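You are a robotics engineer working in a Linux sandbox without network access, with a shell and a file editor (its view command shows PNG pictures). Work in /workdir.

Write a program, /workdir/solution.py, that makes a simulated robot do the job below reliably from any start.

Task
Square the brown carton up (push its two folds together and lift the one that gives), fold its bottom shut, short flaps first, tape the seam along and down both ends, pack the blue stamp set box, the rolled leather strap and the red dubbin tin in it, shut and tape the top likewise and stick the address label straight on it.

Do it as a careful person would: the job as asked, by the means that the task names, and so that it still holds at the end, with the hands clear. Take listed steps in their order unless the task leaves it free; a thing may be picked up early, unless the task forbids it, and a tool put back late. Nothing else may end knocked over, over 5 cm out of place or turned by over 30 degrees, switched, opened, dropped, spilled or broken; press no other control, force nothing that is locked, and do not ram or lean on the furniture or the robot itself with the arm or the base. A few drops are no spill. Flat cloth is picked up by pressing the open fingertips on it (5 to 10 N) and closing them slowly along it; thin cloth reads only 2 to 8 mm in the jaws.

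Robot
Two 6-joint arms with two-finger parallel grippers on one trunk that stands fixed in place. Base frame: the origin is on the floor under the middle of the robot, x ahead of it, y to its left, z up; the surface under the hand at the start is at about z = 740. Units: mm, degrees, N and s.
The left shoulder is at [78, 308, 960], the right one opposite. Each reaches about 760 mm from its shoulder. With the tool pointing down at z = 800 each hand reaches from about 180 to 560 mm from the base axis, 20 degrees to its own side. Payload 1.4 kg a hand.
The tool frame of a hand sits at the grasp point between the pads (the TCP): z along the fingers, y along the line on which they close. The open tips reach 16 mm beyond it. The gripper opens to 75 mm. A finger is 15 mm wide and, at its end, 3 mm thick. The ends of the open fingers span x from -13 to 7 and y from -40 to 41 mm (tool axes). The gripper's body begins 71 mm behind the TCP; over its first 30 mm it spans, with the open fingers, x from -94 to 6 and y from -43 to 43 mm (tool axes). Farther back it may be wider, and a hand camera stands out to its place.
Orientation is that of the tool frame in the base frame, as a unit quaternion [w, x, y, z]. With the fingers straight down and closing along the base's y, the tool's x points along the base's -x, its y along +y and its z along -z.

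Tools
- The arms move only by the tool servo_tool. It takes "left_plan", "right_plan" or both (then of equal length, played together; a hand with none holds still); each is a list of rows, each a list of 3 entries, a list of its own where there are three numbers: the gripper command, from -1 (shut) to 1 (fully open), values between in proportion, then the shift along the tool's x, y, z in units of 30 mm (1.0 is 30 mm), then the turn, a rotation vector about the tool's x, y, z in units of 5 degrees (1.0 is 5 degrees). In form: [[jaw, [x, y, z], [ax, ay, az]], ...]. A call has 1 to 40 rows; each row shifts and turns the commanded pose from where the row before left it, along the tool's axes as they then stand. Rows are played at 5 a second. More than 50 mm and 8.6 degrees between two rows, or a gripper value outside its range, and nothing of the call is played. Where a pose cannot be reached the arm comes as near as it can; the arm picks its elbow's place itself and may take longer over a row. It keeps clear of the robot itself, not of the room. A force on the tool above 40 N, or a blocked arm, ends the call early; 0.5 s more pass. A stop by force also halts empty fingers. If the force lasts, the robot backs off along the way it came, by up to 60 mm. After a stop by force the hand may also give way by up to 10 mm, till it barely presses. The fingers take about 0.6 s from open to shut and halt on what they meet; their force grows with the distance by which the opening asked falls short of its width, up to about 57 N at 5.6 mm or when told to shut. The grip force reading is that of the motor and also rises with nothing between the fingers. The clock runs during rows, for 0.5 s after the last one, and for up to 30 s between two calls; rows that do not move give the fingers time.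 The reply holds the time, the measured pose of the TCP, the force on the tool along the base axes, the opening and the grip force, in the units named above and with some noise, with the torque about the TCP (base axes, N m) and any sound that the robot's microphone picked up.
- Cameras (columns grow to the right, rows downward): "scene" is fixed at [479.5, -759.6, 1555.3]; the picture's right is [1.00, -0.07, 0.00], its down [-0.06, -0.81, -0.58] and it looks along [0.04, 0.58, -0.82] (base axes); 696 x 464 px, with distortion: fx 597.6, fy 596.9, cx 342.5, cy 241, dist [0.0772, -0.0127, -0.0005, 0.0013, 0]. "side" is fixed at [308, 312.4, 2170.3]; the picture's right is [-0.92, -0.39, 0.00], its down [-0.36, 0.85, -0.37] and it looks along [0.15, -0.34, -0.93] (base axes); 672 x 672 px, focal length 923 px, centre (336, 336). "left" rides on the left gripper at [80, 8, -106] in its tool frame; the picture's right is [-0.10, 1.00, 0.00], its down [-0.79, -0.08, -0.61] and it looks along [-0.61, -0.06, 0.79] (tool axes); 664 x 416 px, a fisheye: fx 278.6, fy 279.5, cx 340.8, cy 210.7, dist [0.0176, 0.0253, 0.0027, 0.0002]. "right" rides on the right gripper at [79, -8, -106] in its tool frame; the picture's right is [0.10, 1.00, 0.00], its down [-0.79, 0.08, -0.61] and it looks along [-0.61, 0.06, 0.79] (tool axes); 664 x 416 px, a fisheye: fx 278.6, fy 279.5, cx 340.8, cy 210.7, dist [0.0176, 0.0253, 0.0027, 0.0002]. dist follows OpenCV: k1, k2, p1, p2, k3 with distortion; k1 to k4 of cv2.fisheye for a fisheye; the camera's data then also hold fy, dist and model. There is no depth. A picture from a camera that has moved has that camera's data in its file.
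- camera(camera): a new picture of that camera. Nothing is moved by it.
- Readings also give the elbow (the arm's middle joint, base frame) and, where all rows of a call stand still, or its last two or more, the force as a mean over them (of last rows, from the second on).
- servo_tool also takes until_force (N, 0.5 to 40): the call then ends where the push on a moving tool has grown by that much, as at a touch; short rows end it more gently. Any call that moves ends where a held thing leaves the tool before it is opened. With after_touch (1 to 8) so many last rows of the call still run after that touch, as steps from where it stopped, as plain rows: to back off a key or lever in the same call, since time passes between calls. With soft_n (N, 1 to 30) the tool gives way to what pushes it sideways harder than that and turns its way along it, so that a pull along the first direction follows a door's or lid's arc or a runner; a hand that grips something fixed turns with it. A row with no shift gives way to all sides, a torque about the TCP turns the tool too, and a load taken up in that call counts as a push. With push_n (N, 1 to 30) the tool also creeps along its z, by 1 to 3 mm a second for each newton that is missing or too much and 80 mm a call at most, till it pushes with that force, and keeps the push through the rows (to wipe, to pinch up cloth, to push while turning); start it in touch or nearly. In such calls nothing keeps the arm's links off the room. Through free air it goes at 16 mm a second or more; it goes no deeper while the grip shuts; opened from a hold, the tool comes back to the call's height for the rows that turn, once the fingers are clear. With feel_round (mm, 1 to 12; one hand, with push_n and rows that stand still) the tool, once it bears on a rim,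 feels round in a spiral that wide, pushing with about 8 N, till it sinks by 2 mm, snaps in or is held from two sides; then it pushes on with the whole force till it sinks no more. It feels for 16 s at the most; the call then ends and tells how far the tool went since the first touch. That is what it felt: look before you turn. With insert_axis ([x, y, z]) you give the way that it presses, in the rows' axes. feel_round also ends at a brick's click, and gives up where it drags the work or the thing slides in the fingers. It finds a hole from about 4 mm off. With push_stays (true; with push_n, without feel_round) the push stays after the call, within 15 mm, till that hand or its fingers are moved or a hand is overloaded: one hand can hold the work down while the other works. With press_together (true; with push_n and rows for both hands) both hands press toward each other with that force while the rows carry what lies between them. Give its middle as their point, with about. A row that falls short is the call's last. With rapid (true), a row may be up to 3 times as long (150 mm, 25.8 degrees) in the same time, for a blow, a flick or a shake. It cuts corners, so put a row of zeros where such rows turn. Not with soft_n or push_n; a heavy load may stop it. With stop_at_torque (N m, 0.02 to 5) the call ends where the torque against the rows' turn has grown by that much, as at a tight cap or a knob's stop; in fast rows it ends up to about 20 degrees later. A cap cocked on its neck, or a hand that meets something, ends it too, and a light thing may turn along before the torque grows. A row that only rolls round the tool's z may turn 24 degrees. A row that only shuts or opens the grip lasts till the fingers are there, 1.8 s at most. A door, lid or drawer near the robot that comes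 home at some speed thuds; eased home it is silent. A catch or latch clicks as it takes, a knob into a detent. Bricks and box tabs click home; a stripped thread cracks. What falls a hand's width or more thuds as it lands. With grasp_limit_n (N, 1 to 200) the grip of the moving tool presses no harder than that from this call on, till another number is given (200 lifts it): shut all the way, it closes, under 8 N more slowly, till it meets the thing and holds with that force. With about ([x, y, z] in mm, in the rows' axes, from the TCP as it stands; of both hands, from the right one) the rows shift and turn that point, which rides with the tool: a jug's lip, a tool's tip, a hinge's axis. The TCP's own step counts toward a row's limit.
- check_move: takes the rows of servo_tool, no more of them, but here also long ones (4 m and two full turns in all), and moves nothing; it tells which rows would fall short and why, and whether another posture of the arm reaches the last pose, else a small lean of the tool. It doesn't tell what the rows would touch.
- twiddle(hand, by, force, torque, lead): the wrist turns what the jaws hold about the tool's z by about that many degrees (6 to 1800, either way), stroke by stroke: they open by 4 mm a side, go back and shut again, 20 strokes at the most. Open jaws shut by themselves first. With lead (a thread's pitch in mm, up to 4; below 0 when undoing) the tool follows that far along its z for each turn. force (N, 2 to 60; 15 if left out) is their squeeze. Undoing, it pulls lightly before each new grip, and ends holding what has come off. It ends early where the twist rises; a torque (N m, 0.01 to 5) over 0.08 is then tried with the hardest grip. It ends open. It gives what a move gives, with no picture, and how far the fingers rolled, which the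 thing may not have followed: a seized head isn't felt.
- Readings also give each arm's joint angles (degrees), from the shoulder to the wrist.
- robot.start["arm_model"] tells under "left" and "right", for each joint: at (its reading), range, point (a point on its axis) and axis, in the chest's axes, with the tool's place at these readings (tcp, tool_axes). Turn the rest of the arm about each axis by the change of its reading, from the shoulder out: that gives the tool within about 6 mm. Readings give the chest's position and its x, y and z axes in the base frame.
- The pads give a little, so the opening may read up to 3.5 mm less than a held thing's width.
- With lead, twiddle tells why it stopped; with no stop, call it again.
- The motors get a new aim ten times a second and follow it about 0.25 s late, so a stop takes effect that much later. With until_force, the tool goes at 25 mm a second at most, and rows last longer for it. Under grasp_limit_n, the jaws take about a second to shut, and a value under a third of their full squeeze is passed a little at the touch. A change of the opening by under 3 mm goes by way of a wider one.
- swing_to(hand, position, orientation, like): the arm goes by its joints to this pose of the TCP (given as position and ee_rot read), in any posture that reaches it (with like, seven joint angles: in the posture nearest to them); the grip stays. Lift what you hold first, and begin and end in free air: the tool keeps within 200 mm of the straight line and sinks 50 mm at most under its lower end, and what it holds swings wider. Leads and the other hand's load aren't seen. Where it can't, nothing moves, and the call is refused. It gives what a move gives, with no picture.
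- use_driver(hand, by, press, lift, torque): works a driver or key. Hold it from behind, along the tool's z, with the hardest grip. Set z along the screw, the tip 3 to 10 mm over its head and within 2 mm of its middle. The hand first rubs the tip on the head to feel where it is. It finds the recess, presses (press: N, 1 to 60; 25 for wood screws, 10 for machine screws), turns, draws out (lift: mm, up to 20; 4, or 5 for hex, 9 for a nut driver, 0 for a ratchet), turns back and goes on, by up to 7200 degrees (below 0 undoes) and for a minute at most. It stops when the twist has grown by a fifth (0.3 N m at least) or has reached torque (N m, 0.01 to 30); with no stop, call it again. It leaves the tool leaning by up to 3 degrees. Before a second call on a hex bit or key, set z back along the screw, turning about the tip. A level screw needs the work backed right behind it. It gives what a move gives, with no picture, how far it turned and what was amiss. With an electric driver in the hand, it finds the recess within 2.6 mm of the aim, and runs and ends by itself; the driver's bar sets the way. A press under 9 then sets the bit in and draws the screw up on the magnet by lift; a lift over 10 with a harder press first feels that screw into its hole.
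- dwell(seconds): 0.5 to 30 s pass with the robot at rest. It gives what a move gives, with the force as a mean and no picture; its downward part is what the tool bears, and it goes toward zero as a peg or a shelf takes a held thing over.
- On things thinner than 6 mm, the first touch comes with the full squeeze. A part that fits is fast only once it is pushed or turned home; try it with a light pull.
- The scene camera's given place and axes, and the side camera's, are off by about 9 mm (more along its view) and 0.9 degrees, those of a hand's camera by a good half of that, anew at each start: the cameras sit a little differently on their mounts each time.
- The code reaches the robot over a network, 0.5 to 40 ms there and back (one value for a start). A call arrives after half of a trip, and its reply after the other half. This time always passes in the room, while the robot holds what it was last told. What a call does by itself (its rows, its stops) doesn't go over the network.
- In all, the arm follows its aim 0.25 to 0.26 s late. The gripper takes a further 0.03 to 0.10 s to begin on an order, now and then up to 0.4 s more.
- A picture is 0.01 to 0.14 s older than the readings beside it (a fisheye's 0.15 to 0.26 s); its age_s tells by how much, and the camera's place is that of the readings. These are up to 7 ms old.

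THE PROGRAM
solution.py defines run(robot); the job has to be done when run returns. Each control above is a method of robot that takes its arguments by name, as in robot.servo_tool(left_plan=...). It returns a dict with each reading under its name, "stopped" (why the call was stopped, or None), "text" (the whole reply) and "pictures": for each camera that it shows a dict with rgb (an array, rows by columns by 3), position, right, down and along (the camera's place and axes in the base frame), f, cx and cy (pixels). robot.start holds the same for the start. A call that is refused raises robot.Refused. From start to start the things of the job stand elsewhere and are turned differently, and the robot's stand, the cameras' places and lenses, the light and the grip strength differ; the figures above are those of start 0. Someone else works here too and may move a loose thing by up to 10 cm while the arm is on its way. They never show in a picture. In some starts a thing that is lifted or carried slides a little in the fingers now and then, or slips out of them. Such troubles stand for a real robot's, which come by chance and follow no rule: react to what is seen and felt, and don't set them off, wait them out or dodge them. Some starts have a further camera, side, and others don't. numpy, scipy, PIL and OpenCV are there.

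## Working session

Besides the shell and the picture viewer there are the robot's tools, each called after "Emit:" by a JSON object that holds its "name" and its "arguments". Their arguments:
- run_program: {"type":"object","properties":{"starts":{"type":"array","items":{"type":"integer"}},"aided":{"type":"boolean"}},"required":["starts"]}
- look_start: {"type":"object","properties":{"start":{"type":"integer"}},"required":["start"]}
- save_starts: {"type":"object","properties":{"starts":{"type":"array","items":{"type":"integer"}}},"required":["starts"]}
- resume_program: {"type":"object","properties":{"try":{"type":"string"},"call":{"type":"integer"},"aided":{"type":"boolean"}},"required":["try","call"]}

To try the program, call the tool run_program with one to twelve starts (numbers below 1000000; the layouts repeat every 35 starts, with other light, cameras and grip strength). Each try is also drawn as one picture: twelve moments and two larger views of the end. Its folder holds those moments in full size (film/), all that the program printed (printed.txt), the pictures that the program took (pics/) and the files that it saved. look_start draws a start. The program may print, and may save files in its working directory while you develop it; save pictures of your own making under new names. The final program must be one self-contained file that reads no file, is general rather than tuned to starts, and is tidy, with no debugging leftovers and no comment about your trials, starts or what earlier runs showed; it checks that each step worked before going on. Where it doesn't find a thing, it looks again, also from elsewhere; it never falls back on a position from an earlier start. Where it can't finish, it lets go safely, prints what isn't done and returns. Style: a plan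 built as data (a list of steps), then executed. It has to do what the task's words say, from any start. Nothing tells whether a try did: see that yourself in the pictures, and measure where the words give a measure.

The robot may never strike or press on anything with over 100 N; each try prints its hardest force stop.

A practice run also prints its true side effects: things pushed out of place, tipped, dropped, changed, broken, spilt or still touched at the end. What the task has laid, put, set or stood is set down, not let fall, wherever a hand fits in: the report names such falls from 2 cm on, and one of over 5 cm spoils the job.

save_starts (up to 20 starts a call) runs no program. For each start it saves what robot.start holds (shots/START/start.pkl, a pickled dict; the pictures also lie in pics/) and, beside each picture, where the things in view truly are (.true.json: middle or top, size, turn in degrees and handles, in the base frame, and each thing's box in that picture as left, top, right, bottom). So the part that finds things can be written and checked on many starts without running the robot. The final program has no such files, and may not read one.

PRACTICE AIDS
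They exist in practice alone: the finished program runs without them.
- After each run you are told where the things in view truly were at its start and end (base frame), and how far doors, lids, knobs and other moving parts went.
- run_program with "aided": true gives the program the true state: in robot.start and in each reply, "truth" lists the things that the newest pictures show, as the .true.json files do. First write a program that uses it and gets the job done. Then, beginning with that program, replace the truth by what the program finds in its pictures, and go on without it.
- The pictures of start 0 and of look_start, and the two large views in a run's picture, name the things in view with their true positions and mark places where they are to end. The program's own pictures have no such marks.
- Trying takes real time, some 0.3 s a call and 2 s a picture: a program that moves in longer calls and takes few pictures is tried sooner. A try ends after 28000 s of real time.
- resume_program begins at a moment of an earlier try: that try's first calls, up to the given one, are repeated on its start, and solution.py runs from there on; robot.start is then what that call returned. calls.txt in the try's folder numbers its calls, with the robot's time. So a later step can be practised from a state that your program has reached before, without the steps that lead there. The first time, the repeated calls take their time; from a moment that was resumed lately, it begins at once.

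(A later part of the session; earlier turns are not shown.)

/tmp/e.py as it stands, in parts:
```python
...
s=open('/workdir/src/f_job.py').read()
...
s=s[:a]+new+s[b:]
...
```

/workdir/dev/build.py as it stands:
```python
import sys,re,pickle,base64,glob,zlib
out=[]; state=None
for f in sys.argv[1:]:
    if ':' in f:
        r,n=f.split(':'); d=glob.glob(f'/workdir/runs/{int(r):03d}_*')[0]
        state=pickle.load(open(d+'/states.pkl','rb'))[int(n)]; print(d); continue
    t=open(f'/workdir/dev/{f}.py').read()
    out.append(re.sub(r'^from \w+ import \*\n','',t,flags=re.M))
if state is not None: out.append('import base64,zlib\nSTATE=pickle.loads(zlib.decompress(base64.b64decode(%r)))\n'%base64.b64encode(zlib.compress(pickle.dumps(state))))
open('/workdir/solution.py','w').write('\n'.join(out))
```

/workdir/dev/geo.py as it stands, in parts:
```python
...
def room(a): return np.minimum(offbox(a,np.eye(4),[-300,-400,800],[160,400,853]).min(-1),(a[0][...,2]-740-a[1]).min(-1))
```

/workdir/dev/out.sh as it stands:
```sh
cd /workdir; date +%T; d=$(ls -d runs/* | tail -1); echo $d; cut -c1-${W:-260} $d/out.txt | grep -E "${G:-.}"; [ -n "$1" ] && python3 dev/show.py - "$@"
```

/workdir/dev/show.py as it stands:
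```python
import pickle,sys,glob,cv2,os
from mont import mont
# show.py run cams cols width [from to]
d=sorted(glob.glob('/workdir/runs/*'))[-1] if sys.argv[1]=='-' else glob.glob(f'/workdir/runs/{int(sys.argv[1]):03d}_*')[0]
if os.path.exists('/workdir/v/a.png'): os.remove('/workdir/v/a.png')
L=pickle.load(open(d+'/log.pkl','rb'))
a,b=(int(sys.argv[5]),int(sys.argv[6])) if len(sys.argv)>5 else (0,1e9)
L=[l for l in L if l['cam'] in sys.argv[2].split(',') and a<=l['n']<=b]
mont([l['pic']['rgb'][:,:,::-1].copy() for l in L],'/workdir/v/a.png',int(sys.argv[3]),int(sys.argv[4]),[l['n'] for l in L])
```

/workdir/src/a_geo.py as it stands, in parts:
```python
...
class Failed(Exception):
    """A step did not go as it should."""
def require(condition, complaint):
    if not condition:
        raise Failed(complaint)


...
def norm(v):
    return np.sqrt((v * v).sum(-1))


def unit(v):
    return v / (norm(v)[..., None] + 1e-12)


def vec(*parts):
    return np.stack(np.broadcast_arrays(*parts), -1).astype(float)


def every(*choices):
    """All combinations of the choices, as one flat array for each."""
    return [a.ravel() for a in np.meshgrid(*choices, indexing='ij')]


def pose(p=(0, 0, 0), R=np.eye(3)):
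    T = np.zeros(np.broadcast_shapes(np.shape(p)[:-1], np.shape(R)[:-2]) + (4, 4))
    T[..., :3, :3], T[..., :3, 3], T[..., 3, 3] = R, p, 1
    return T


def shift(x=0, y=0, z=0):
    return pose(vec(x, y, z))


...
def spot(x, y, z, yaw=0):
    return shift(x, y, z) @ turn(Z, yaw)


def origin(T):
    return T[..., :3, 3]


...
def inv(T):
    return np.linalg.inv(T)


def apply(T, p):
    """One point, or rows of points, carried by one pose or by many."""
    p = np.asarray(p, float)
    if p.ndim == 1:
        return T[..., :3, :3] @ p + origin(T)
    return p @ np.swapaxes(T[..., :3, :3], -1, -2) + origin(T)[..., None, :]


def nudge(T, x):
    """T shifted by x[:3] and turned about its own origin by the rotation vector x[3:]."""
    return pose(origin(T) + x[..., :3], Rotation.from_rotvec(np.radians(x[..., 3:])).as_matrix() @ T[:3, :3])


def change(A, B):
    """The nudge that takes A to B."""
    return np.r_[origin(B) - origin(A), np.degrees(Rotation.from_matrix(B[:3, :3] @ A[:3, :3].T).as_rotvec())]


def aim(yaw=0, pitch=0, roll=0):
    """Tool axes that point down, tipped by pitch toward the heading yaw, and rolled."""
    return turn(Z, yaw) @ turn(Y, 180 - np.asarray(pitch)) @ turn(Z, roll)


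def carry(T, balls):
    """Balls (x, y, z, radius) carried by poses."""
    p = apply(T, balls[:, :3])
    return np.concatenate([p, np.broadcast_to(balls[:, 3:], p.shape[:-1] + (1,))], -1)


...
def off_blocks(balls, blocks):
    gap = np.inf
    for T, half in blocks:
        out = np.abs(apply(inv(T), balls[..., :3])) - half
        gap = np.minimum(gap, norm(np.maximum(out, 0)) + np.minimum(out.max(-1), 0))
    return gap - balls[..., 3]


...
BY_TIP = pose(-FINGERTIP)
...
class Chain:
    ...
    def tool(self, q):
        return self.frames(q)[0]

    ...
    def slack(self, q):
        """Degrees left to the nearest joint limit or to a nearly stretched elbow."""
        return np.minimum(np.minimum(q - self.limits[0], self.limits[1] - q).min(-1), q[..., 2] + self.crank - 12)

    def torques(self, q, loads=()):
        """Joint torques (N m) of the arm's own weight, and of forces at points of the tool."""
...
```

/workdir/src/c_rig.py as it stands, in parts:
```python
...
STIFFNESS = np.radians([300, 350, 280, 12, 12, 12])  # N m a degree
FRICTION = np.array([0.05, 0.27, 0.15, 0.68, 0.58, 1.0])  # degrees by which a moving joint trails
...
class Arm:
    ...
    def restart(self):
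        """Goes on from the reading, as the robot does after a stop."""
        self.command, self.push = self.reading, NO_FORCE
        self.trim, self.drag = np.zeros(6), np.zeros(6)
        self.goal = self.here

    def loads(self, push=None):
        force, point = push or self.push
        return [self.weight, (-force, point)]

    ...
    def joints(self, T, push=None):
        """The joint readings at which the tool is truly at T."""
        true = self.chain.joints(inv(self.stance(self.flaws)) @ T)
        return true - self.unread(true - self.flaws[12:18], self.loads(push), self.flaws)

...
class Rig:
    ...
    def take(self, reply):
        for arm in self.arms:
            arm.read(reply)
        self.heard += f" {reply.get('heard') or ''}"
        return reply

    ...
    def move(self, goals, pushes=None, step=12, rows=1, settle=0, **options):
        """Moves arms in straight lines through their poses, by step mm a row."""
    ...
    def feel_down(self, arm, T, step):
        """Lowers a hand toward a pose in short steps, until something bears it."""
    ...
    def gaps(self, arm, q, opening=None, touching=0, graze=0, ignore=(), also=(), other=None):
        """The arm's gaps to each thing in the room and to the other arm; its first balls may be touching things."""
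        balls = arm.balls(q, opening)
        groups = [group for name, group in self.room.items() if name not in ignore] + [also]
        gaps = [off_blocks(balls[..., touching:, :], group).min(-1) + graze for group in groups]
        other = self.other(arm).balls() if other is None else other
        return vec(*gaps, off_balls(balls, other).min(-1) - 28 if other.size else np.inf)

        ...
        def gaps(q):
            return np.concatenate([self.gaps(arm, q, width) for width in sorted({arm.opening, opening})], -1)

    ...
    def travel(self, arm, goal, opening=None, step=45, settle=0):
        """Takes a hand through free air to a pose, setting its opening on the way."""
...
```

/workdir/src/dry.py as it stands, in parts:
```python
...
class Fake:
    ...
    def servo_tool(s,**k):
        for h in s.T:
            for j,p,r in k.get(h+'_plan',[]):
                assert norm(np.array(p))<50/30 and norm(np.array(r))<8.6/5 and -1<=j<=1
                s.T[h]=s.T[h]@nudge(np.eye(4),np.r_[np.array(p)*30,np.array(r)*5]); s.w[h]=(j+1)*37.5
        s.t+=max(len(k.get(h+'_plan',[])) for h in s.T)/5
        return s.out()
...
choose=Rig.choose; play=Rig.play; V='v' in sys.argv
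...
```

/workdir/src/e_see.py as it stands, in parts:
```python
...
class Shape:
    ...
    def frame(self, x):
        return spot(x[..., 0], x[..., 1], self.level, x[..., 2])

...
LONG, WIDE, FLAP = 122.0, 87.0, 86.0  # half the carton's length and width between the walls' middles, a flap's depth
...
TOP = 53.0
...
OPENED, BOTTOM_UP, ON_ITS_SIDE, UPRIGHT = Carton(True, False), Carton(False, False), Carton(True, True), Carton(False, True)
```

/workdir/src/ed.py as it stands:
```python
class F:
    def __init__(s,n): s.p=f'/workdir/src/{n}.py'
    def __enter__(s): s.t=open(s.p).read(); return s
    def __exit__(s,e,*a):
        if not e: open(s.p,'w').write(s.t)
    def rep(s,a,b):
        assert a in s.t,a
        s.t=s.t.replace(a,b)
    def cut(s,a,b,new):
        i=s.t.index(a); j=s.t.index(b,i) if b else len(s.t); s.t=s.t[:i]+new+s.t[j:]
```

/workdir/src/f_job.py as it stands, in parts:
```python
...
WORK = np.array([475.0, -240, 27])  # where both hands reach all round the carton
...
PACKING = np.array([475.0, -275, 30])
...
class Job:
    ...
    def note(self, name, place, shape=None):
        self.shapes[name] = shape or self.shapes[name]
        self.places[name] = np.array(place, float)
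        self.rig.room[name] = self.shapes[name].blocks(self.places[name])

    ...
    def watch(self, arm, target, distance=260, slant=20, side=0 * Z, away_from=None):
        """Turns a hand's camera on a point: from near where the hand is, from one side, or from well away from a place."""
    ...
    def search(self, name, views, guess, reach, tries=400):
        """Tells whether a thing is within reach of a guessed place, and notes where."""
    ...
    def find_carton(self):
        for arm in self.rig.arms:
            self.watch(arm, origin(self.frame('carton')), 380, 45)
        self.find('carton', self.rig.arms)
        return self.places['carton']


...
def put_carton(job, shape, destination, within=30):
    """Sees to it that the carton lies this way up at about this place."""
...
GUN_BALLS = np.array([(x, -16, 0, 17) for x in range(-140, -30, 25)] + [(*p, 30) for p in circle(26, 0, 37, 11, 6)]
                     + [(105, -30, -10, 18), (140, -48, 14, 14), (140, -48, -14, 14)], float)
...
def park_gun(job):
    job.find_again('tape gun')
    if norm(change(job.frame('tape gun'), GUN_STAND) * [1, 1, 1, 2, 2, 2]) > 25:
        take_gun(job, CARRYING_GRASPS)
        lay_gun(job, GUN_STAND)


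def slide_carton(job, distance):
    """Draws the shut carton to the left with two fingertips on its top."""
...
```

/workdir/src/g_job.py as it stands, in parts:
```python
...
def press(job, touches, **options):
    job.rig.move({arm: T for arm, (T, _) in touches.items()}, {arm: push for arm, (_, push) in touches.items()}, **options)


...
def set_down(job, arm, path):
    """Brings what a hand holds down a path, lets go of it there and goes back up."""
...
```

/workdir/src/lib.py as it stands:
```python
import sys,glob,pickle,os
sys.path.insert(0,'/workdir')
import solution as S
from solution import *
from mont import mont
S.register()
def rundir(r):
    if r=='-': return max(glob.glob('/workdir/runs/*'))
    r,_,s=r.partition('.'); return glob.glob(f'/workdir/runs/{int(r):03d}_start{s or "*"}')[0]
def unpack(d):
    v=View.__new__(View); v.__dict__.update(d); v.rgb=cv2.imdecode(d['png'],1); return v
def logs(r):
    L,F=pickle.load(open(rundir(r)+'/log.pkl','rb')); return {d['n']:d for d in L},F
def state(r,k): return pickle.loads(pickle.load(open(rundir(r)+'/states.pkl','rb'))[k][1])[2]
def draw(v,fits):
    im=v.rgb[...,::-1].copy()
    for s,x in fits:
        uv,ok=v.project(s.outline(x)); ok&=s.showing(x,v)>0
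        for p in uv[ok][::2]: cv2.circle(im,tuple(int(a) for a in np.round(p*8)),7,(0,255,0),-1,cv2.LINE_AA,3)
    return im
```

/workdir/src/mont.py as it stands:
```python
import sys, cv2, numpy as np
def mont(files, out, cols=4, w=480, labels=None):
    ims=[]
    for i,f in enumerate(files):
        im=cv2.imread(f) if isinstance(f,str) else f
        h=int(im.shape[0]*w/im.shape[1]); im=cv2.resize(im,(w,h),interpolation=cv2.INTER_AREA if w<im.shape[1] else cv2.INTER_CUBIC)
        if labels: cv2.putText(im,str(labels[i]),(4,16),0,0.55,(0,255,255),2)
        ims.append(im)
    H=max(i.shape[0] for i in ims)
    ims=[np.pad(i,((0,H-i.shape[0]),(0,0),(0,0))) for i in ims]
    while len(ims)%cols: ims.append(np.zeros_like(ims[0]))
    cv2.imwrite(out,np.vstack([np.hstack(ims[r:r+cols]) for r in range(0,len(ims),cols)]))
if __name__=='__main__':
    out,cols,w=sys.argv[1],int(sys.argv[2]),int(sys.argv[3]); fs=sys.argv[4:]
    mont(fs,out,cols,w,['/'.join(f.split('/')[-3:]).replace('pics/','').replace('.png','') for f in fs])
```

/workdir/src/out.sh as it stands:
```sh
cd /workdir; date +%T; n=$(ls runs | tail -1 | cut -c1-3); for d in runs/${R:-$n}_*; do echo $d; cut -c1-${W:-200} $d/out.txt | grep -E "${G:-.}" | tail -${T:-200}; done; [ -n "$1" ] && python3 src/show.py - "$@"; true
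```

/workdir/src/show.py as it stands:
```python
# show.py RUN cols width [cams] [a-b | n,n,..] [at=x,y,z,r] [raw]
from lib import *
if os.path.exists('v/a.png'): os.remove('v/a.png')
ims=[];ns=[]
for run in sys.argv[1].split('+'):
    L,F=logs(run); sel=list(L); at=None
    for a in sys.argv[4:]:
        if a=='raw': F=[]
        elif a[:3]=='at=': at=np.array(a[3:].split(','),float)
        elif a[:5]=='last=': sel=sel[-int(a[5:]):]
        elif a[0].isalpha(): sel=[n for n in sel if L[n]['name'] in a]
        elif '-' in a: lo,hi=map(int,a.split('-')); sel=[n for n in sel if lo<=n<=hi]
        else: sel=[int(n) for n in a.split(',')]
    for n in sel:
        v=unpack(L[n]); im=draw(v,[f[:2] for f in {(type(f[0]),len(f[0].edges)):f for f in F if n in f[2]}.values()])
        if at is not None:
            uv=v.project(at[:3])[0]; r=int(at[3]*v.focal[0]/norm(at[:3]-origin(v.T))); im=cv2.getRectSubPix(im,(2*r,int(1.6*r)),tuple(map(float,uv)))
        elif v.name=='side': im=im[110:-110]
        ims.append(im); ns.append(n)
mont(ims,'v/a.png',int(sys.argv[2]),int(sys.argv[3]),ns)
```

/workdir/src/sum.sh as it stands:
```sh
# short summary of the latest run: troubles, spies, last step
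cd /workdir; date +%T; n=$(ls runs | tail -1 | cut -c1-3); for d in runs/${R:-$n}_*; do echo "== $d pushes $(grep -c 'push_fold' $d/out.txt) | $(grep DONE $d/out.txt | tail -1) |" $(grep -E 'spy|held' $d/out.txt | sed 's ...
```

View /workdir/v/a.png

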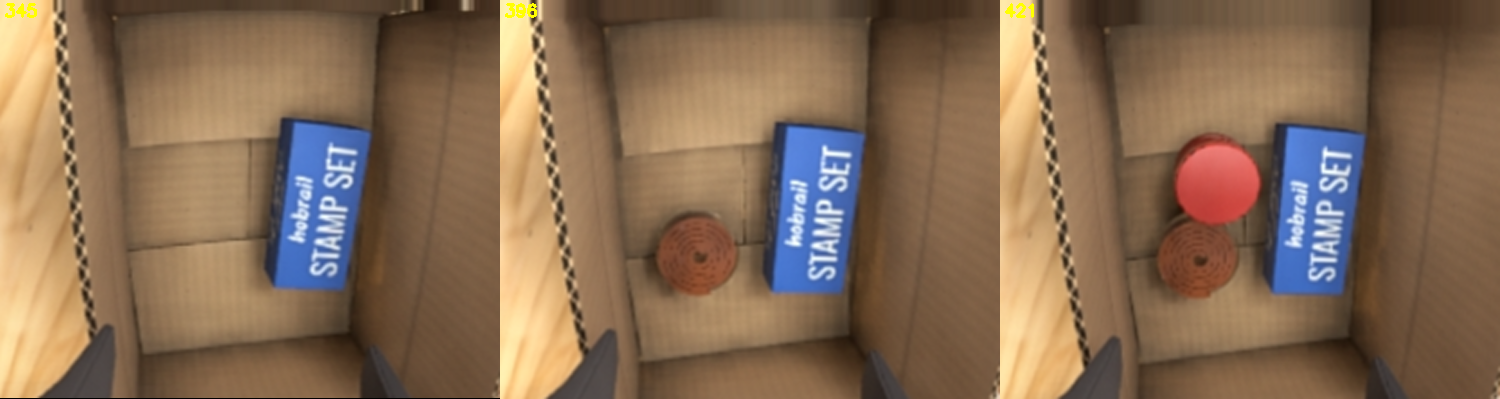

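Emit:
{"name": "resume_program", "arguments": {"try": "061_start12", "call": 397, "aided": true}}

```text
start 12: the program ran to its end; ended at 665 s after 62 calls; force stops 0; side effects: prize carton is still touched; prize carton left top is still touched; prize carton front top is still touched; picture: runs/062_start12/film.png
truly, at the start (base frame, mm): brown carton middle [434.0, -118.0, 742.0], turned -106.0 degrees; blue stamp set box middle [415.0, 169.0, 762.0], turned -93.0 degrees; brown carton inside top [391.0, -106.0, 828.0], turned -106.0 degrees; rolled leather strap middle [330.0, 217.0, 760.0], turned -93.0 degrees; red dubbin tin middle [325.0, 131.0, 764.0], turned -93.0 degrees; address label middle [559.0, 151.0, 815.0], turned -128.0 degrees; brown carton left bottom flap middle [357.0, -60.0, 749.0], turned to 0.0 degrees (shut 90.0, open 0.0); brown carton front bottom flap middle [344.0, -92.0, 742.0], turned to 0.0 degrees (shut 90.0, open 0.0); brown carton back bottom flap middle [298.0, -256.0, 752.0], turned to 0.0 degrees (shut 90.0, open 0.0); brown carton left wall middle [444.0, -84.0, 749.0], turned to 2.0 degrees (shut 90.0, open 0.0); brown carton back wall middle [389.0, -281.0, 752.0], turned to 178.0 degrees (shut 90.0, open 0.0); brown carton left top flap middle [530.0, -108.0, 749.0], turned to 0.0 degrees (shut 90.0, open 0.0); brown carton front top flap middle [525.0, -143.0, 742.0], turned to 0.0 degrees (shut 90.0, open 0.0); prize tray middle [370.0, 172.0, 746.0], turned -93.0 degrees; brown carton back top flap middle [479.0, -306.0, 752.0], turned to 0.0 degrees (shut 90.0, open 0.0); label feeder middle [580.0, 135.0, 777.0], turned -128.0 degrees
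truly, at the end (base frame, mm): brown carton middle [559.0, -225.0, 792.0], turned -58.0 degrees; blue stamp set box middle [526.0, -257.0, 765.0], turned 118.0 degrees; brown carton inside top [486.0, -271.0, 748.0], turned -58.0 degrees; rolled leather strap middle [476.0, -320.0, 762.0], turned 54.0 degrees; red dubbin tin middle [446.0, -274.0, 766.0], turned 59.0 degrees; address label middle [559.0, 151.0, 815.0], turned -128.0 degrees; brown carton back top flap middle [416.0, -323.0, 886.0], turned to 0.3 degrees (shut 90.0, open 0.0); brown carton left top flap middle [447.0, -207.0, 839.0], turned to 90.3 degrees (shut 90.0, open 0.0); brown carton front top flap middle [536.0, -239.0, 877.0], turned to 39.1 degrees (shut 90.0, open 0.0); brown carton left wall middle [422.0, -171.0, 792.0], turned to 87.8 degrees (shut 90.0, open 0.0); brown carton back wall middle [416.0, -323.0, 792.0], turned to 92.2 degrees (shut 90.0, open 0.0); brown carton left bottom flap middle [447.0, -207.0, 745.0], turned to 89.7 degrees (shut 90.0, open 0.0); brown carton front bottom flap middle [523.0, -248.0, 742.0], turned to 90.0 degrees (shut 90.0, open 0.0); brown carton right top flap middle [529.0, -341.0, 844.0], turned to 83.7 degrees (shut 90.0, open 0.0); brown carton back bottom flap middle [453.0, -300.0, 742.0], turned to 90.0 degrees (shut 90.0, open 0.0); brown carton right bottom flap middle [529.0, -341.0, 745.0], turned to 89.7 degrees (shut 90.0, open 0.0)
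truly, parts that move: brown carton left bottom flap turns from 90 (shut) to 0 (open) degrees: 0 at the start, 0 to 94.4 on the way, 89.7 at the end; brown carton front bottom flap turns from 90 (shut) to 0 (open) degrees: 0 at the start, 0 to 90.3 on the way, 90 at the end; brown carton back bottom flap turns from 90 (shut) to 0 (open) degrees: 0 at the start, 0 to 90.3 on the way, 90 at the end; brown carton left wall turns from 90 (shut) to 0 (open) degrees: 2 at the start, 2 to 90.6 on the way, 87.8 at the end; brown carton back wall turns from 90 (shut) to 0 (open) degrees: 178 at the start, 89.4 to 178 on the way, 92.2 at the end; brown carton left top flap turns from 90 (shut) to 0 (open) degrees: 0 at the start, 0 to 92.1 on the way, 90.3 at the end; brown carton front top flap turns from 90 (shut) to 0 (open) degrees: 0 at the start, -8.4 to 39.2 on the way, 39.1 at the end; brown carton back top flap turns from 90 (shut) to 0 (open) degrees: 0 at the start, -0.2 to 5.2 on the way, 0.3 at the end
```

```bash
cd /workdir; W=100 sh src/out.sh | sed 's/^ *//' | awk '/DONE 10/{s=1} /held/{s=0} !s'
```

```text
00:56:20
runs/062_start12
see 403 dubbin tin 336,128,0 ev 83,91 
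404 pick r e1,-1,0,0,0,1 F0,0,1 w70/0
405 pick r e2,0,1,0,0,1 F0,0,1 w70/0
407 pick r e2,1,-2,0,0,1 F-1,-4,0 w49/20
408 pick r e1,0,-3,0,0,1 F0,1,-2 w49/20
411 set_down r e1,-1,0,0,0,0 F0,-1,0 w49/20
412 feel_down r e4,-1,0,0,-1,-1 F-3,0,-1 w49/20
413 feel_down r e6,-1,-1,0,-1,-1 F-1,0,0 w49/20
414 feel_down r e6,0,0,0,-1,0 F-2,0,0 w49/20
415 feel_down r e4,0,0,0,-1,0 F-3,-1,0 w49/20
416 feel_down r e3,-1,0,0,0,-1 F-2,0,0 w49/19
417 feel_down r e4,-1,2,0,-1,0 F-2,-1,3 w49/20
418 set_down r e4,-1,4,0,-1,-1 F2,0,-1 w60/0
419 set_down r e3,1,-1,0,0,1 F0,1,0 w60/0
spy packed 422 89 89
FAIL 454 Failed('the move was stopped: stopped in row 1 (left hand): the held thing left the tool; t
```

```bash
cd /workdir/src && python3 - <<'EOF'
from ed import F
with F('c_rig') as f:
    f.cut("    def rows(self, path, push, opening):","class Rig:",'''    def orders(self, path, push, opening):
        """The openings and poses to command so that the tool follows true poses, ahead of the joints' friction and give."""
        q = self.joints(np.array([self.goal, *path]), push)
        share = np.minimum(np.arange(len(q)) / min(len(path), 5), 1)[:, None]
        old, new = (self.chain.torques(q, self.loads(p))[1] for p in (self.push, push))
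        give = (old * (1 - share) + new * share) / STIFFNESS
        openings, orders = np.linspace(self.opening, opening, len(q)), []
        for k in range(1, len(q)):
            self.drag = np.clip(self.drag + (q[k] - q[k - 1]) / 0.5, -1, 1)
            self.trim = self.trim * np.exp(-norm(q[k] - q[k - 1]) / 30)
            angles = np.clip(q[k] - give[k] + self.drag * FRICTION + self.trim, *(self.chain.limits + [[.7], [-.7]]))
            orders.append((openings[k], self.chain.tool(angles)))
        self.goal, self.push, self.opening = path[-1], push, opening
        return orders

    def rows(self, orders):
        """The rows that give these orders, each with the order that it leads up to."""
        rows = []
        for opening, target in orders:
            way = change(self.command, target)
            parts = int(max(norm(way[:3]) / 49, norm(way[3:]) / 8.5)) + 1
            for T in nudge(self.command, np.outer(np.arange(1, parts + 1) / parts, way)):
                step, self.command = change(np.eye(4), inv(self.command) @ T), T
                rows.append(([opening / 37.5 - 1, list(step[:3] / 30), list(step[3:] / 5)], (opening, T)))
        return rows


''')
    f.cut("        openings = {arm: (openings or {})","    def move(self",'''        self.send({arm: arm.orders(path, pushes[arm], (openings or {}).get(arm, arm.opening)) for arm, path in paths.items()}, options)

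    def send(self, orders, options):
        """Gives the arms their orders. If they stop only because a flap has slid off the fingers, they go on."""
        plans = {arm: arm.rows(each) for arm, each in orders.items()}
        count = max(map(len, plans.values()))
        for arm, rows in plans.items():
            rows += arm.rows(orders[arm][-1:]) * (count - len(rows))
        for first in range(0, count, 40):
            part = {arm.name + '_plan': [row for row, _ in rows[first:first + 40]] for arm, rows in plans.items()}
            reply = self.take(self.robot.servo_tool(**part, **options))
            trouble = reply['stopped'] or next((key for key in reply if 'out of reach' in key), None)
            slid = re.search(r'row (\\d+) \\((\\w+) hand\\): the held thing left', trouble or '')
            if slid and not getattr(self, slid[2]).held.size:
                rest = {arm: [order for _, order in plans[arm][first + int(slid[1]) - 1:]] if arm in plans else [(arm.opening, arm.command)]
                        for arm in self.arms}
                for arm in self.arms:
                    arm.command = arm.reading
                return self.send(rest, options)
            if trouble:
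                for arm in self.arms if reply['stopped'] else orders:
                    arm.restart()
                raise Failed(f'the move was stopped: {trouble}')

''')
with F('a_geo') as f: f.rep('"""\nimport cv2','"""\nimport re\n\nimport cv2')
with F('z_dev') as f: f.rep("            for key in r:\n","            if r.get('stopped'): print('   ', s.n, 'STOP', r['stopped'])\n            for key in r:\n")
EOF
cd ..; grep -h "stopped" runs/*/out.txt | grep -oE "stopped in .*|stopped: .*" | sed 's/[0-9]\+/N/g' | cut -c1-230 | sort | uniq -c | sort -rn | head -8; python3 src/build.py; cd src; cat > t5.py <<'EOF'
from lib import *
job=state('61',15); rig,left=job.rig,job.left; home,grasp=job.gun_home
distances = np.arange(0, 200, 10)
print(off_blocks(carry(shift(y=-distances) @ home, GUN_BALLS), job.rig.room['carton']).min(-1))
tips = job.frame('carton') @ shift(0, 30, TOP) @ aim(*every((-90, -105, -120), (25, 35, 45, 55))) @ BY_TIP
paths = shift(0, 120 * np.array([0, 0, 1, 1]), np.array([40, 0, 0, 40])) @ tips[:, None]
q=left.joints(paths); print(left.chain.slack(q).T); print(rig.gaps(left,q,opening=75,ignore=['carton']).min(1)[3], list(rig.room))
EOF
python3 t5.py
```

```text
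      8 stopped: right hand out of reach, approached as far as the arm can.
      8 stopped: left hand out of reach, approached as far as the arm can.
      3 stopped: stopped in row N (right hand): the held thing left the tool; the commanded pose is now the measured one.
      3 stopped: stopped in row N (left hand): the held thing left the tool; the commanded pose is now the measured one.
      2 stopped: stopped in row N (left hand): the force on the tool passed its limit at N N (the readings are from after the stop); the commanded pose is now the measured one') ['square_up:N', 'move:N', 'playN:N', 'play:N']
      2 stopped in row N (right hand)', 'the force on the tool passed its limit at N N (the readings are from after the stop); the commanded pose is now the measured one')]
      1 stopped: stopped in row N (right hand): the held thing left the tool; the commanded pose is now the measured one') ['square_up:N', 'push_folds:N', 'lean_over:N', 'move:N', 'playN:N', 'play:N']
      1 stopped: stopped in row N (right hand): the arm was blocked; the commanded pose is now the measured one') ['tape_seam:N', 'press:N', 'move:N', 'settle:N', 'playN:N', 'play:N']
[  2.8  11.8  20.2  28.5  36.9  45.3  54.1  63.1  72.4  81.7  91.1 100.7 110.3 119.9 129.6 139.3 149.1 158.9 168.7 178.5]
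[[-12.4 -12.4 -12.4 -12.4 -12.4 -12.4 -12.4 -12.4 -12.4 -12.4 -12.4 -12.4]
 [-12.4 -12.4 -12.4 -12.4 -12.4 -12.4 -12.4 -12.4 -12.4 -12.4 -12.4 -12.4]
 [-12.4 -12.4  34.1  52.3 -12.4 -12.4  24.9  44.5 -12.4 -12.4  -2.7  27.9]
 [-12.4 -12.4  28.3  49.  -12.4 -12.4  17.5  40.7 -12.4 -12.4 -12.4  22.3]]
[ 86.4  92.7  40.3 181.  136.  112.7 192.4   inf -31.3] ['table', 'shelf', 'shoulders', 'board', 'label', 'tray', 'carton', 'tape gun']
```

```bash
cd /workdir/src && python3 - <<'EOF'
from ed import F
with F('f_job') as f:
    f.cut("def slide_carton","def return_gun",'''def slide_carton(job, way):
    """Draws the shut carton over the table with two fingertips on its top."""
    rig, left = job.rig, job.left
    job.rest(job.right)
    tips = job.frame('carton') @ shift(0, 85, TOP) @ aim(*every((-90, -105, -75), (40, 50, 60, 68))) @ BY_TIP
    paths = pose(np.outer([0, 0, 1, 1], way) + np.outer([40, 0, 0, 40], Z)) @ tips[:, None]
    path = paths[rig.choose(left, paths, opening=75, ignore=['carton'])]
    rig.travel(left, path[0], 75)
    for T, push in zip(path[1:], (-12 * Z, 7 * unit(way) - 12 * Z, 0 * Z)):
        rig.move({left: T}, {left: push}, step=8)
    job.note('carton', job.places['carton'] + np.pad(way[:2], (0, 6)))


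''')
    f.rep("slide_carton(job, distances[np.argmax(np.minimum(gaps, 55))])","slide_carton(job, distances[np.argmax(np.minimum(gaps, 55))] * Y)\n        job.find_carton()")
    f.rep("40 * norm(eyes[:, :3, 2] + side)","150 * (eyes[:, :3, 2] @ side)")
with F('g_job') as f:
    f.rep("LABEL_FIELD = spot(-43, 0, TOP, -90)  # on the near flap, along the seam","LABEL_FIELD = spot(43, 0, TOP, -90)  # on the far flap, along the seam")
    f.rep("    put_carton(job, UPRIGHT, PACKING, 65)\n","    put_carton(job, UPRIGHT, WORK, 70)\n")
    f.rep("def stick_label(job):",'''def draw_near(job):
    way = np.r_[(WORK - job.places['carton'][:3])[:2], 0]
    if norm(way) > 25:
        slide_carton(job, way)


def stick_label(job):''')
    f.rep("    press(job, {left: job.brace}, step=6)\n    park_gun(job)","""    if norm(origin(left.here - job.brace[0])) > 25:
        rig.travel(left, shift(z=30) @ job.brace[0], 0)
    press(job, {left: job.brace}, step=6)
    park_gun(job)""")
    f.rep("job.watch(arm, apply(box, (0, side * 70, TOP)), 300, 50, side * box[:3, 1])","job.watch(arm, apply(box, (0, side * LONG, TOP - 20)), 270, 45, side * box[:3, 1])")
    f.rep("(-40, -36, -32)","(-44, -40, -36, -32)"); f.rep("(40, 36, 32)","(44, 40, 36, 32)")
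    f.rep("context = dict(opening=60, ignore=['table', 'carton']","context = dict(opening=60, graze=6, ignore=['table', 'carton']")
    f.rep("np.abs(along[:, 0] - alongs[0]) / 3, **context)])","np.abs(along[:, 0] - alongs[0]) * 1.5, **context)], 9 * floor[:3, :3] @ unit(vec(across, 2 * alongs[0], 0)))")
    f.cut("def set_down(","        require(arm.width > 20",'''def set_down(job, arm, path, aside=0 * Z):
    """Brings what a hand holds down a path, lets go of it there and goes back up. It steps aside if it lands on something."""
    rig = job.rig
    rig.travel(arm, path[0], step=30, settle=1)
    try:
        rig.move({arm: path[1:-1]}, step=15, settle=1)
        for steps in range(4):
            rig.feel_down(arm, pose(steps * aside) @ path[-1], 7.5)
            if arm.goal[2, 3] < path[-1, 2, 3] + 10 or steps == 3:
                break
            rig.move({arm: pose(np.array([8 * Z, 8 * Z + aside])) @ arm.goal}, settle=1)
''')
with F('h_plan') as f:
    f.rep("    ('stick the label on'","    ('draw the carton within easy reach', draw_near),\n    ('stick the label on'")
EOF
cd ..; python3 src/build.py; python3 src/dry.py 12 2 v | grep -E "stow|stick|slide|FAIL|best|ok" | cut -c1-150; python3 src/build.py from=61:10 trace=12-12 retry=1
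```

```text
    choose stow right 0 of 96 ease 11
    choose stow right 3 of 192 ease 4
    choose stow right 66 of 192 ease 14
    choose slide_carton left 1 of 12 ease 25
    choose stick_label left 0 of 3 ease 15
    choose stick_label right 43 of 100 ease 25
14 stick the label on 662 {'slack': (17, 'r', 539), 'room': (37, 'l', 1683), 'arms': (50, 'r', 1689)}
12 ok 684 s cpu 17
    choose stow right 0 of 96 ease 11
    choose stow right 0 of 192 ease 4
    choose stow right 129 of 192 ease 2
    choose slide_carton left 0 of 12 ease 25
    choose stick_label left 0 of 3 ease 16
    choose stick_label right 52 of 100 ease 25
14 stick the label on 630 {'slack': (16, 'r', 1687), 'room': (41, 'l', 539), 'arms': (10, 'r', 1689)}
2 ok 650 s cpu 15 0:slack(2, 'r', 1082)
resume 061_start12 397
```

Emit:
{"name": "resume_program", "arguments": {"try": "061_start12", "call": 397, "aided": true}}

```text
start 12: the program ran to its end; ended at 1217 s after 383 calls; force stops 0; side effects: none; picture: runs/063_start12/film.png
truly, at the start (base frame, mm): brown carton middle [434.0, -118.0, 742.0], turned -106.0 degrees; blue stamp set box middle [415.0, 169.0, 762.0], turned -93.0 degrees; brown carton inside top [391.0, -106.0, 828.0], turned -106.0 degrees; rolled leather strap middle [330.0, 217.0, 760.0], turned -93.0 degrees; red dubbin tin middle [325.0, 131.0, 764.0], turned -93.0 degrees; address label middle [559.0, 151.0, 815.0], turned -128.0 degrees; brown carton left bottom flap middle [357.0, -60.0, 749.0], turned to 0.0 degrees (shut 90.0, open 0.0); brown carton front bottom flap middle [344.0, -92.0, 742.0], turned to 0.0 degrees (shut 90.0, open 0.0); brown carton back bottom flap middle [298.0, -256.0, 752.0], turned to 0.0 degrees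 (shut 90.0, open 0.0); brown carton left wall middle [444.0, -84.0, 749.0], turned to 2.0 degrees (shut 90.0, open 0.0); brown carton back wall middle [389.0, -281.0, 752.0], turned to 178.0 degrees (shut 90.0, open 0.0); brown carton left top flap middle [530.0, -108.0, 749.0], turned to 0.0 degrees (shut 90.0, open 0.0); brown carton front top flap middle [525.0, -143.0, 742.0], turned to 0.0 degrees (shut 90.0, open 0.0); prize tray middle [370.0, 172.0, 746.0], turned -93.0 degrees; brown carton back top flap middle [479.0, -306.0, 752.0], turned to 0.0 degrees (shut 90.0, open 0.0); label feeder middle [580.0, 135.0, 777.0], turned -128.0 degrees
truly, at the end (base frame, mm): brown carton middle [582.0, -219.0, 792.0], turned -51.0 degrees; address label middle [559.0, 151.0, 815.0], turned -128.0 degrees; red tape gun middle [403.0, -561.0, 769.0], turned 41.0 degrees; brown carton back wall middle [446.0, -328.0, 792.0], turned to 90.2 degrees (shut 90.0, open 0.0); brown carton back top flap middle [480.0, -301.0, 844.0], turned to 89.2 degrees (shut 90.0, open 0.0); brown carton left top flap middle [465.0, -212.0, 839.0], turned to 89.7 degrees (shut 90.0, open 0.0); brown carton right top flap middle [563.0, -335.0, 839.0], turned to 89.7 degrees (shut 90.0, open 0.0); brown carton back bottom flap middle [480.0, -301.0, 742.0], turned to 90.0 degrees (shut 90.0, open 0.0); prize tray middle [370.0, 172.0, 746.0], turned -93.0 degrees; brown carton front top flap middle [548.0, -246.0, 843.0], turned to 90.0 degrees (shut 90.0, open 0.0); brown carton left wall middle [438.0, -178.0, 792.0], turned to 89.8 degrees (shut 90.0, open 0.0); brown carton right wall middle [590.0, -369.0, 792.0], turned to 89.8 degrees (shut 90.0, open 0.0)
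truly, parts that move: brown carton left bottom flap turns from 90 (shut) to 0 (open) degrees: 0 at the start, 0 to 89.8 on the way, 89.7 at the end; brown carton front bottom flap turns from 90 (shut) to 0 (open) degrees: 0 at the start, 0 to 90 on the way, 90 at the end; brown carton back bottom flap turns from 90 (shut) to 0 (open) degrees: 0 at the start, 0 to 90 on the way, 90 at the end; brown carton left wall turns from 90 (shut) to 0 (open) degrees: 2 at the start, 2 to 89.8 on the way, 89.8 at the end; brown carton back wall turns from 90 (shut) to 0 (open) degrees: 178 at the start, 90.2 to 178 on the way, 90.2 at the end; brown carton left top flap turns from 90 (shut) to 0 (open) degrees: 0 at the start, -1.4 to 93.9 on the way, 89.7 at the end; brown carton front top flap turns from 90 (shut) to 0 (open) degrees: 0 at the start, -5.9 to 90.3 on the way, 90 at the end; brown carton back top flap turns from 90 (shut) to 0 (open) degrees: 0 at the start, 0 to 90.3 on the way, 89.2 at the end
```

```bash
cd /workdir; sh src/sum.sh; W=100 sh src/out.sh | sed 's/^ *//' | awk '/held/{s=1} s' | head -48
```

```text
01:14:08
== runs/063_start12 pushes 0 | DONE 11 fold the top shut call 482 t=695 | p 43; [-0.8 -0.4 1.8 0. -2.1 0. ]; tape 1,1,1,1,1,1 0,1,1,0,0,1; [-0.5 -0.1 0.7 0. -1.7 0. ]; tape 1,1,1,1,1,1 0,1,1,0,0,1; [-2. -0.1 0.5 0. -0.3 0. ]; tape 1,1,1,1,1,1 0,1,1,0,0,1; [-1.1 0.1 -0. 0. -0.4 0. ]; tape 1,1,1,1,1,1 0,1,1,0,0,1; [-0.8 0.4 0.5 0. -0.1 0. ]; tape 1,1,1,1,1,1 0,1,1,0,0,1;
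44:Could not tape the top: the tape does not cover the seam and both ends.
81:Could not tape the top: the tape does not cover the seam and both ends.
118:Could not tape the top: the tape does not cover the seam and both ends.
156:Could not tape the top: the tape does not cover the seam and both ends.
194:Could not tape the top: the tape does not cover the seam and both ends.
197:FAIL 775 Failed('gave up') ['require:25']
held 501 [-0.8 -0.4  1.8  0.  -2.1  0. ]
502 press r e2,1,-2,0,1,0 F4,-3,-5 w22/50
505 press r e0,0,-1,0,0,0 F8,-7,-4 w22/50
506 heard snap, rip, rip
506 press r e0,2,-3,0,0,0 F5,-5,-7 w22/49
507 press r e-1,2,-1,0,0,1 F3,-3,-3 w22/50
508 press r e0,1,-1,0,0,1 F4,-2,-4 w22/50
509 press r e5,-4,-2,-2,-1,0 F3,-3,-3 w22/50
510 press r e8,-10,-4,-3,-1,-1 F3,-3,-1 w22/50
511 press r e3,-4,-1,-2,0,0 F2,-1,2 w22/50
512 tape_seam l e1,4,-2,1,0,1 F-3,3,0 w0/37
513 press l e-2,4,0,-1,3,0 F-3,7,21 w0/37
514 press r e0,-2,-4,-1,1,0 F1,0,1 w22/50
515 press r e-1,0,-8,0,2,0 F0,0,-2 w22/50
516 press r e2,-2,-2,0,1,0 F0,0,-2 w22/50
517 press r e2,-6,-1,-1,0,-1 F0,0,-2 w22/50
518 press r e2,-5,1,-1,0,-1 F-2,3,-2 w22/50
519 heard rip, snap, rip
519 press r e3,-6,-3,-2,0,-1 F-2,3,-2 w22/49
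520 heard snap, rip, snap
520 press r e3,-4,4,0,0,-1 F-1,2,-7 w22/49
521 press r e6,1,11,1,-2,0 F-1,4,-5 w22/50
522 press r e4,-2,5,1,-1,0 F1,1,-5 w22/50
523 press r e4,-2,5,1,-1,0 F0,0,-6 w22/50
524 tape_seam l e1,2,-3,0,1,1 F0,1,-1 w0/37
527 lay_gun r e1,-2,0,0,0,-1 F-1,0,-3 w22/50
528 lay_gun r e5,1,1,1,-1,0 F-1,0,1 w60/0
529 lay_gun r e5,0,1,1,-1,0 F0,0,-1 w60/0
see 536 carton 512,-264,37,-1,90,88,89,92 ev 71  | 575,-207,792 y-52 t90
spy tape 1,1,1,1,1,1 0,1,1,0,0,1
Could not tape the top: the tape does not cover the seam and both ends.
538 withdraw r e2,0,1,0,0,1 F-3,2,-1 w75/0
541 press l e-1,4,0,0,1,-1 F-4,7,22 w0/30
see 546 carton 513,-264,38,-1,90,88,89,92 ev 58  | 575,-207,792 y-52 t90
see 551 tape gun 408,-568,41 ev 87,97 
552 take_gun r e0,-2,2,0,1,0 F0,0,0 w60/0
555 take_gun r e1,-1,-2,-1,0,0 F-1,1,0 w22/50
556 take_gun r e1,-3,2,-1,1,0 F1,0,-6 w22/50
held 559 [-0.5 -0.1  0.7  0.  -1.7  0. ]
560 press r e1,0,-2,1,1,0 F4,-3,-4 w22/50
564 press r e-1,1,-4,0,1,1 F4,-6,-6 w22/50
565 heard snap, rip, rip
565 press r e-1,2,-5,0,1,1 F4,-5,-6 w22/50
566 press r e-2,1,-4,1,1,1 F1,-1,-5 w22/50
567 press r e0,0,-4,0,1,1 F4,-3,-3 w22/50
568 press r e4,-4,-3,-2,0,0 F4,-1,-4 w22/51
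569 press r e6,-8,-4,-3,-1,-1 F4,-3,0 w22/50
570 press r e3,-4,-1,-1,0,0 F1,-1,2 w22/50
```

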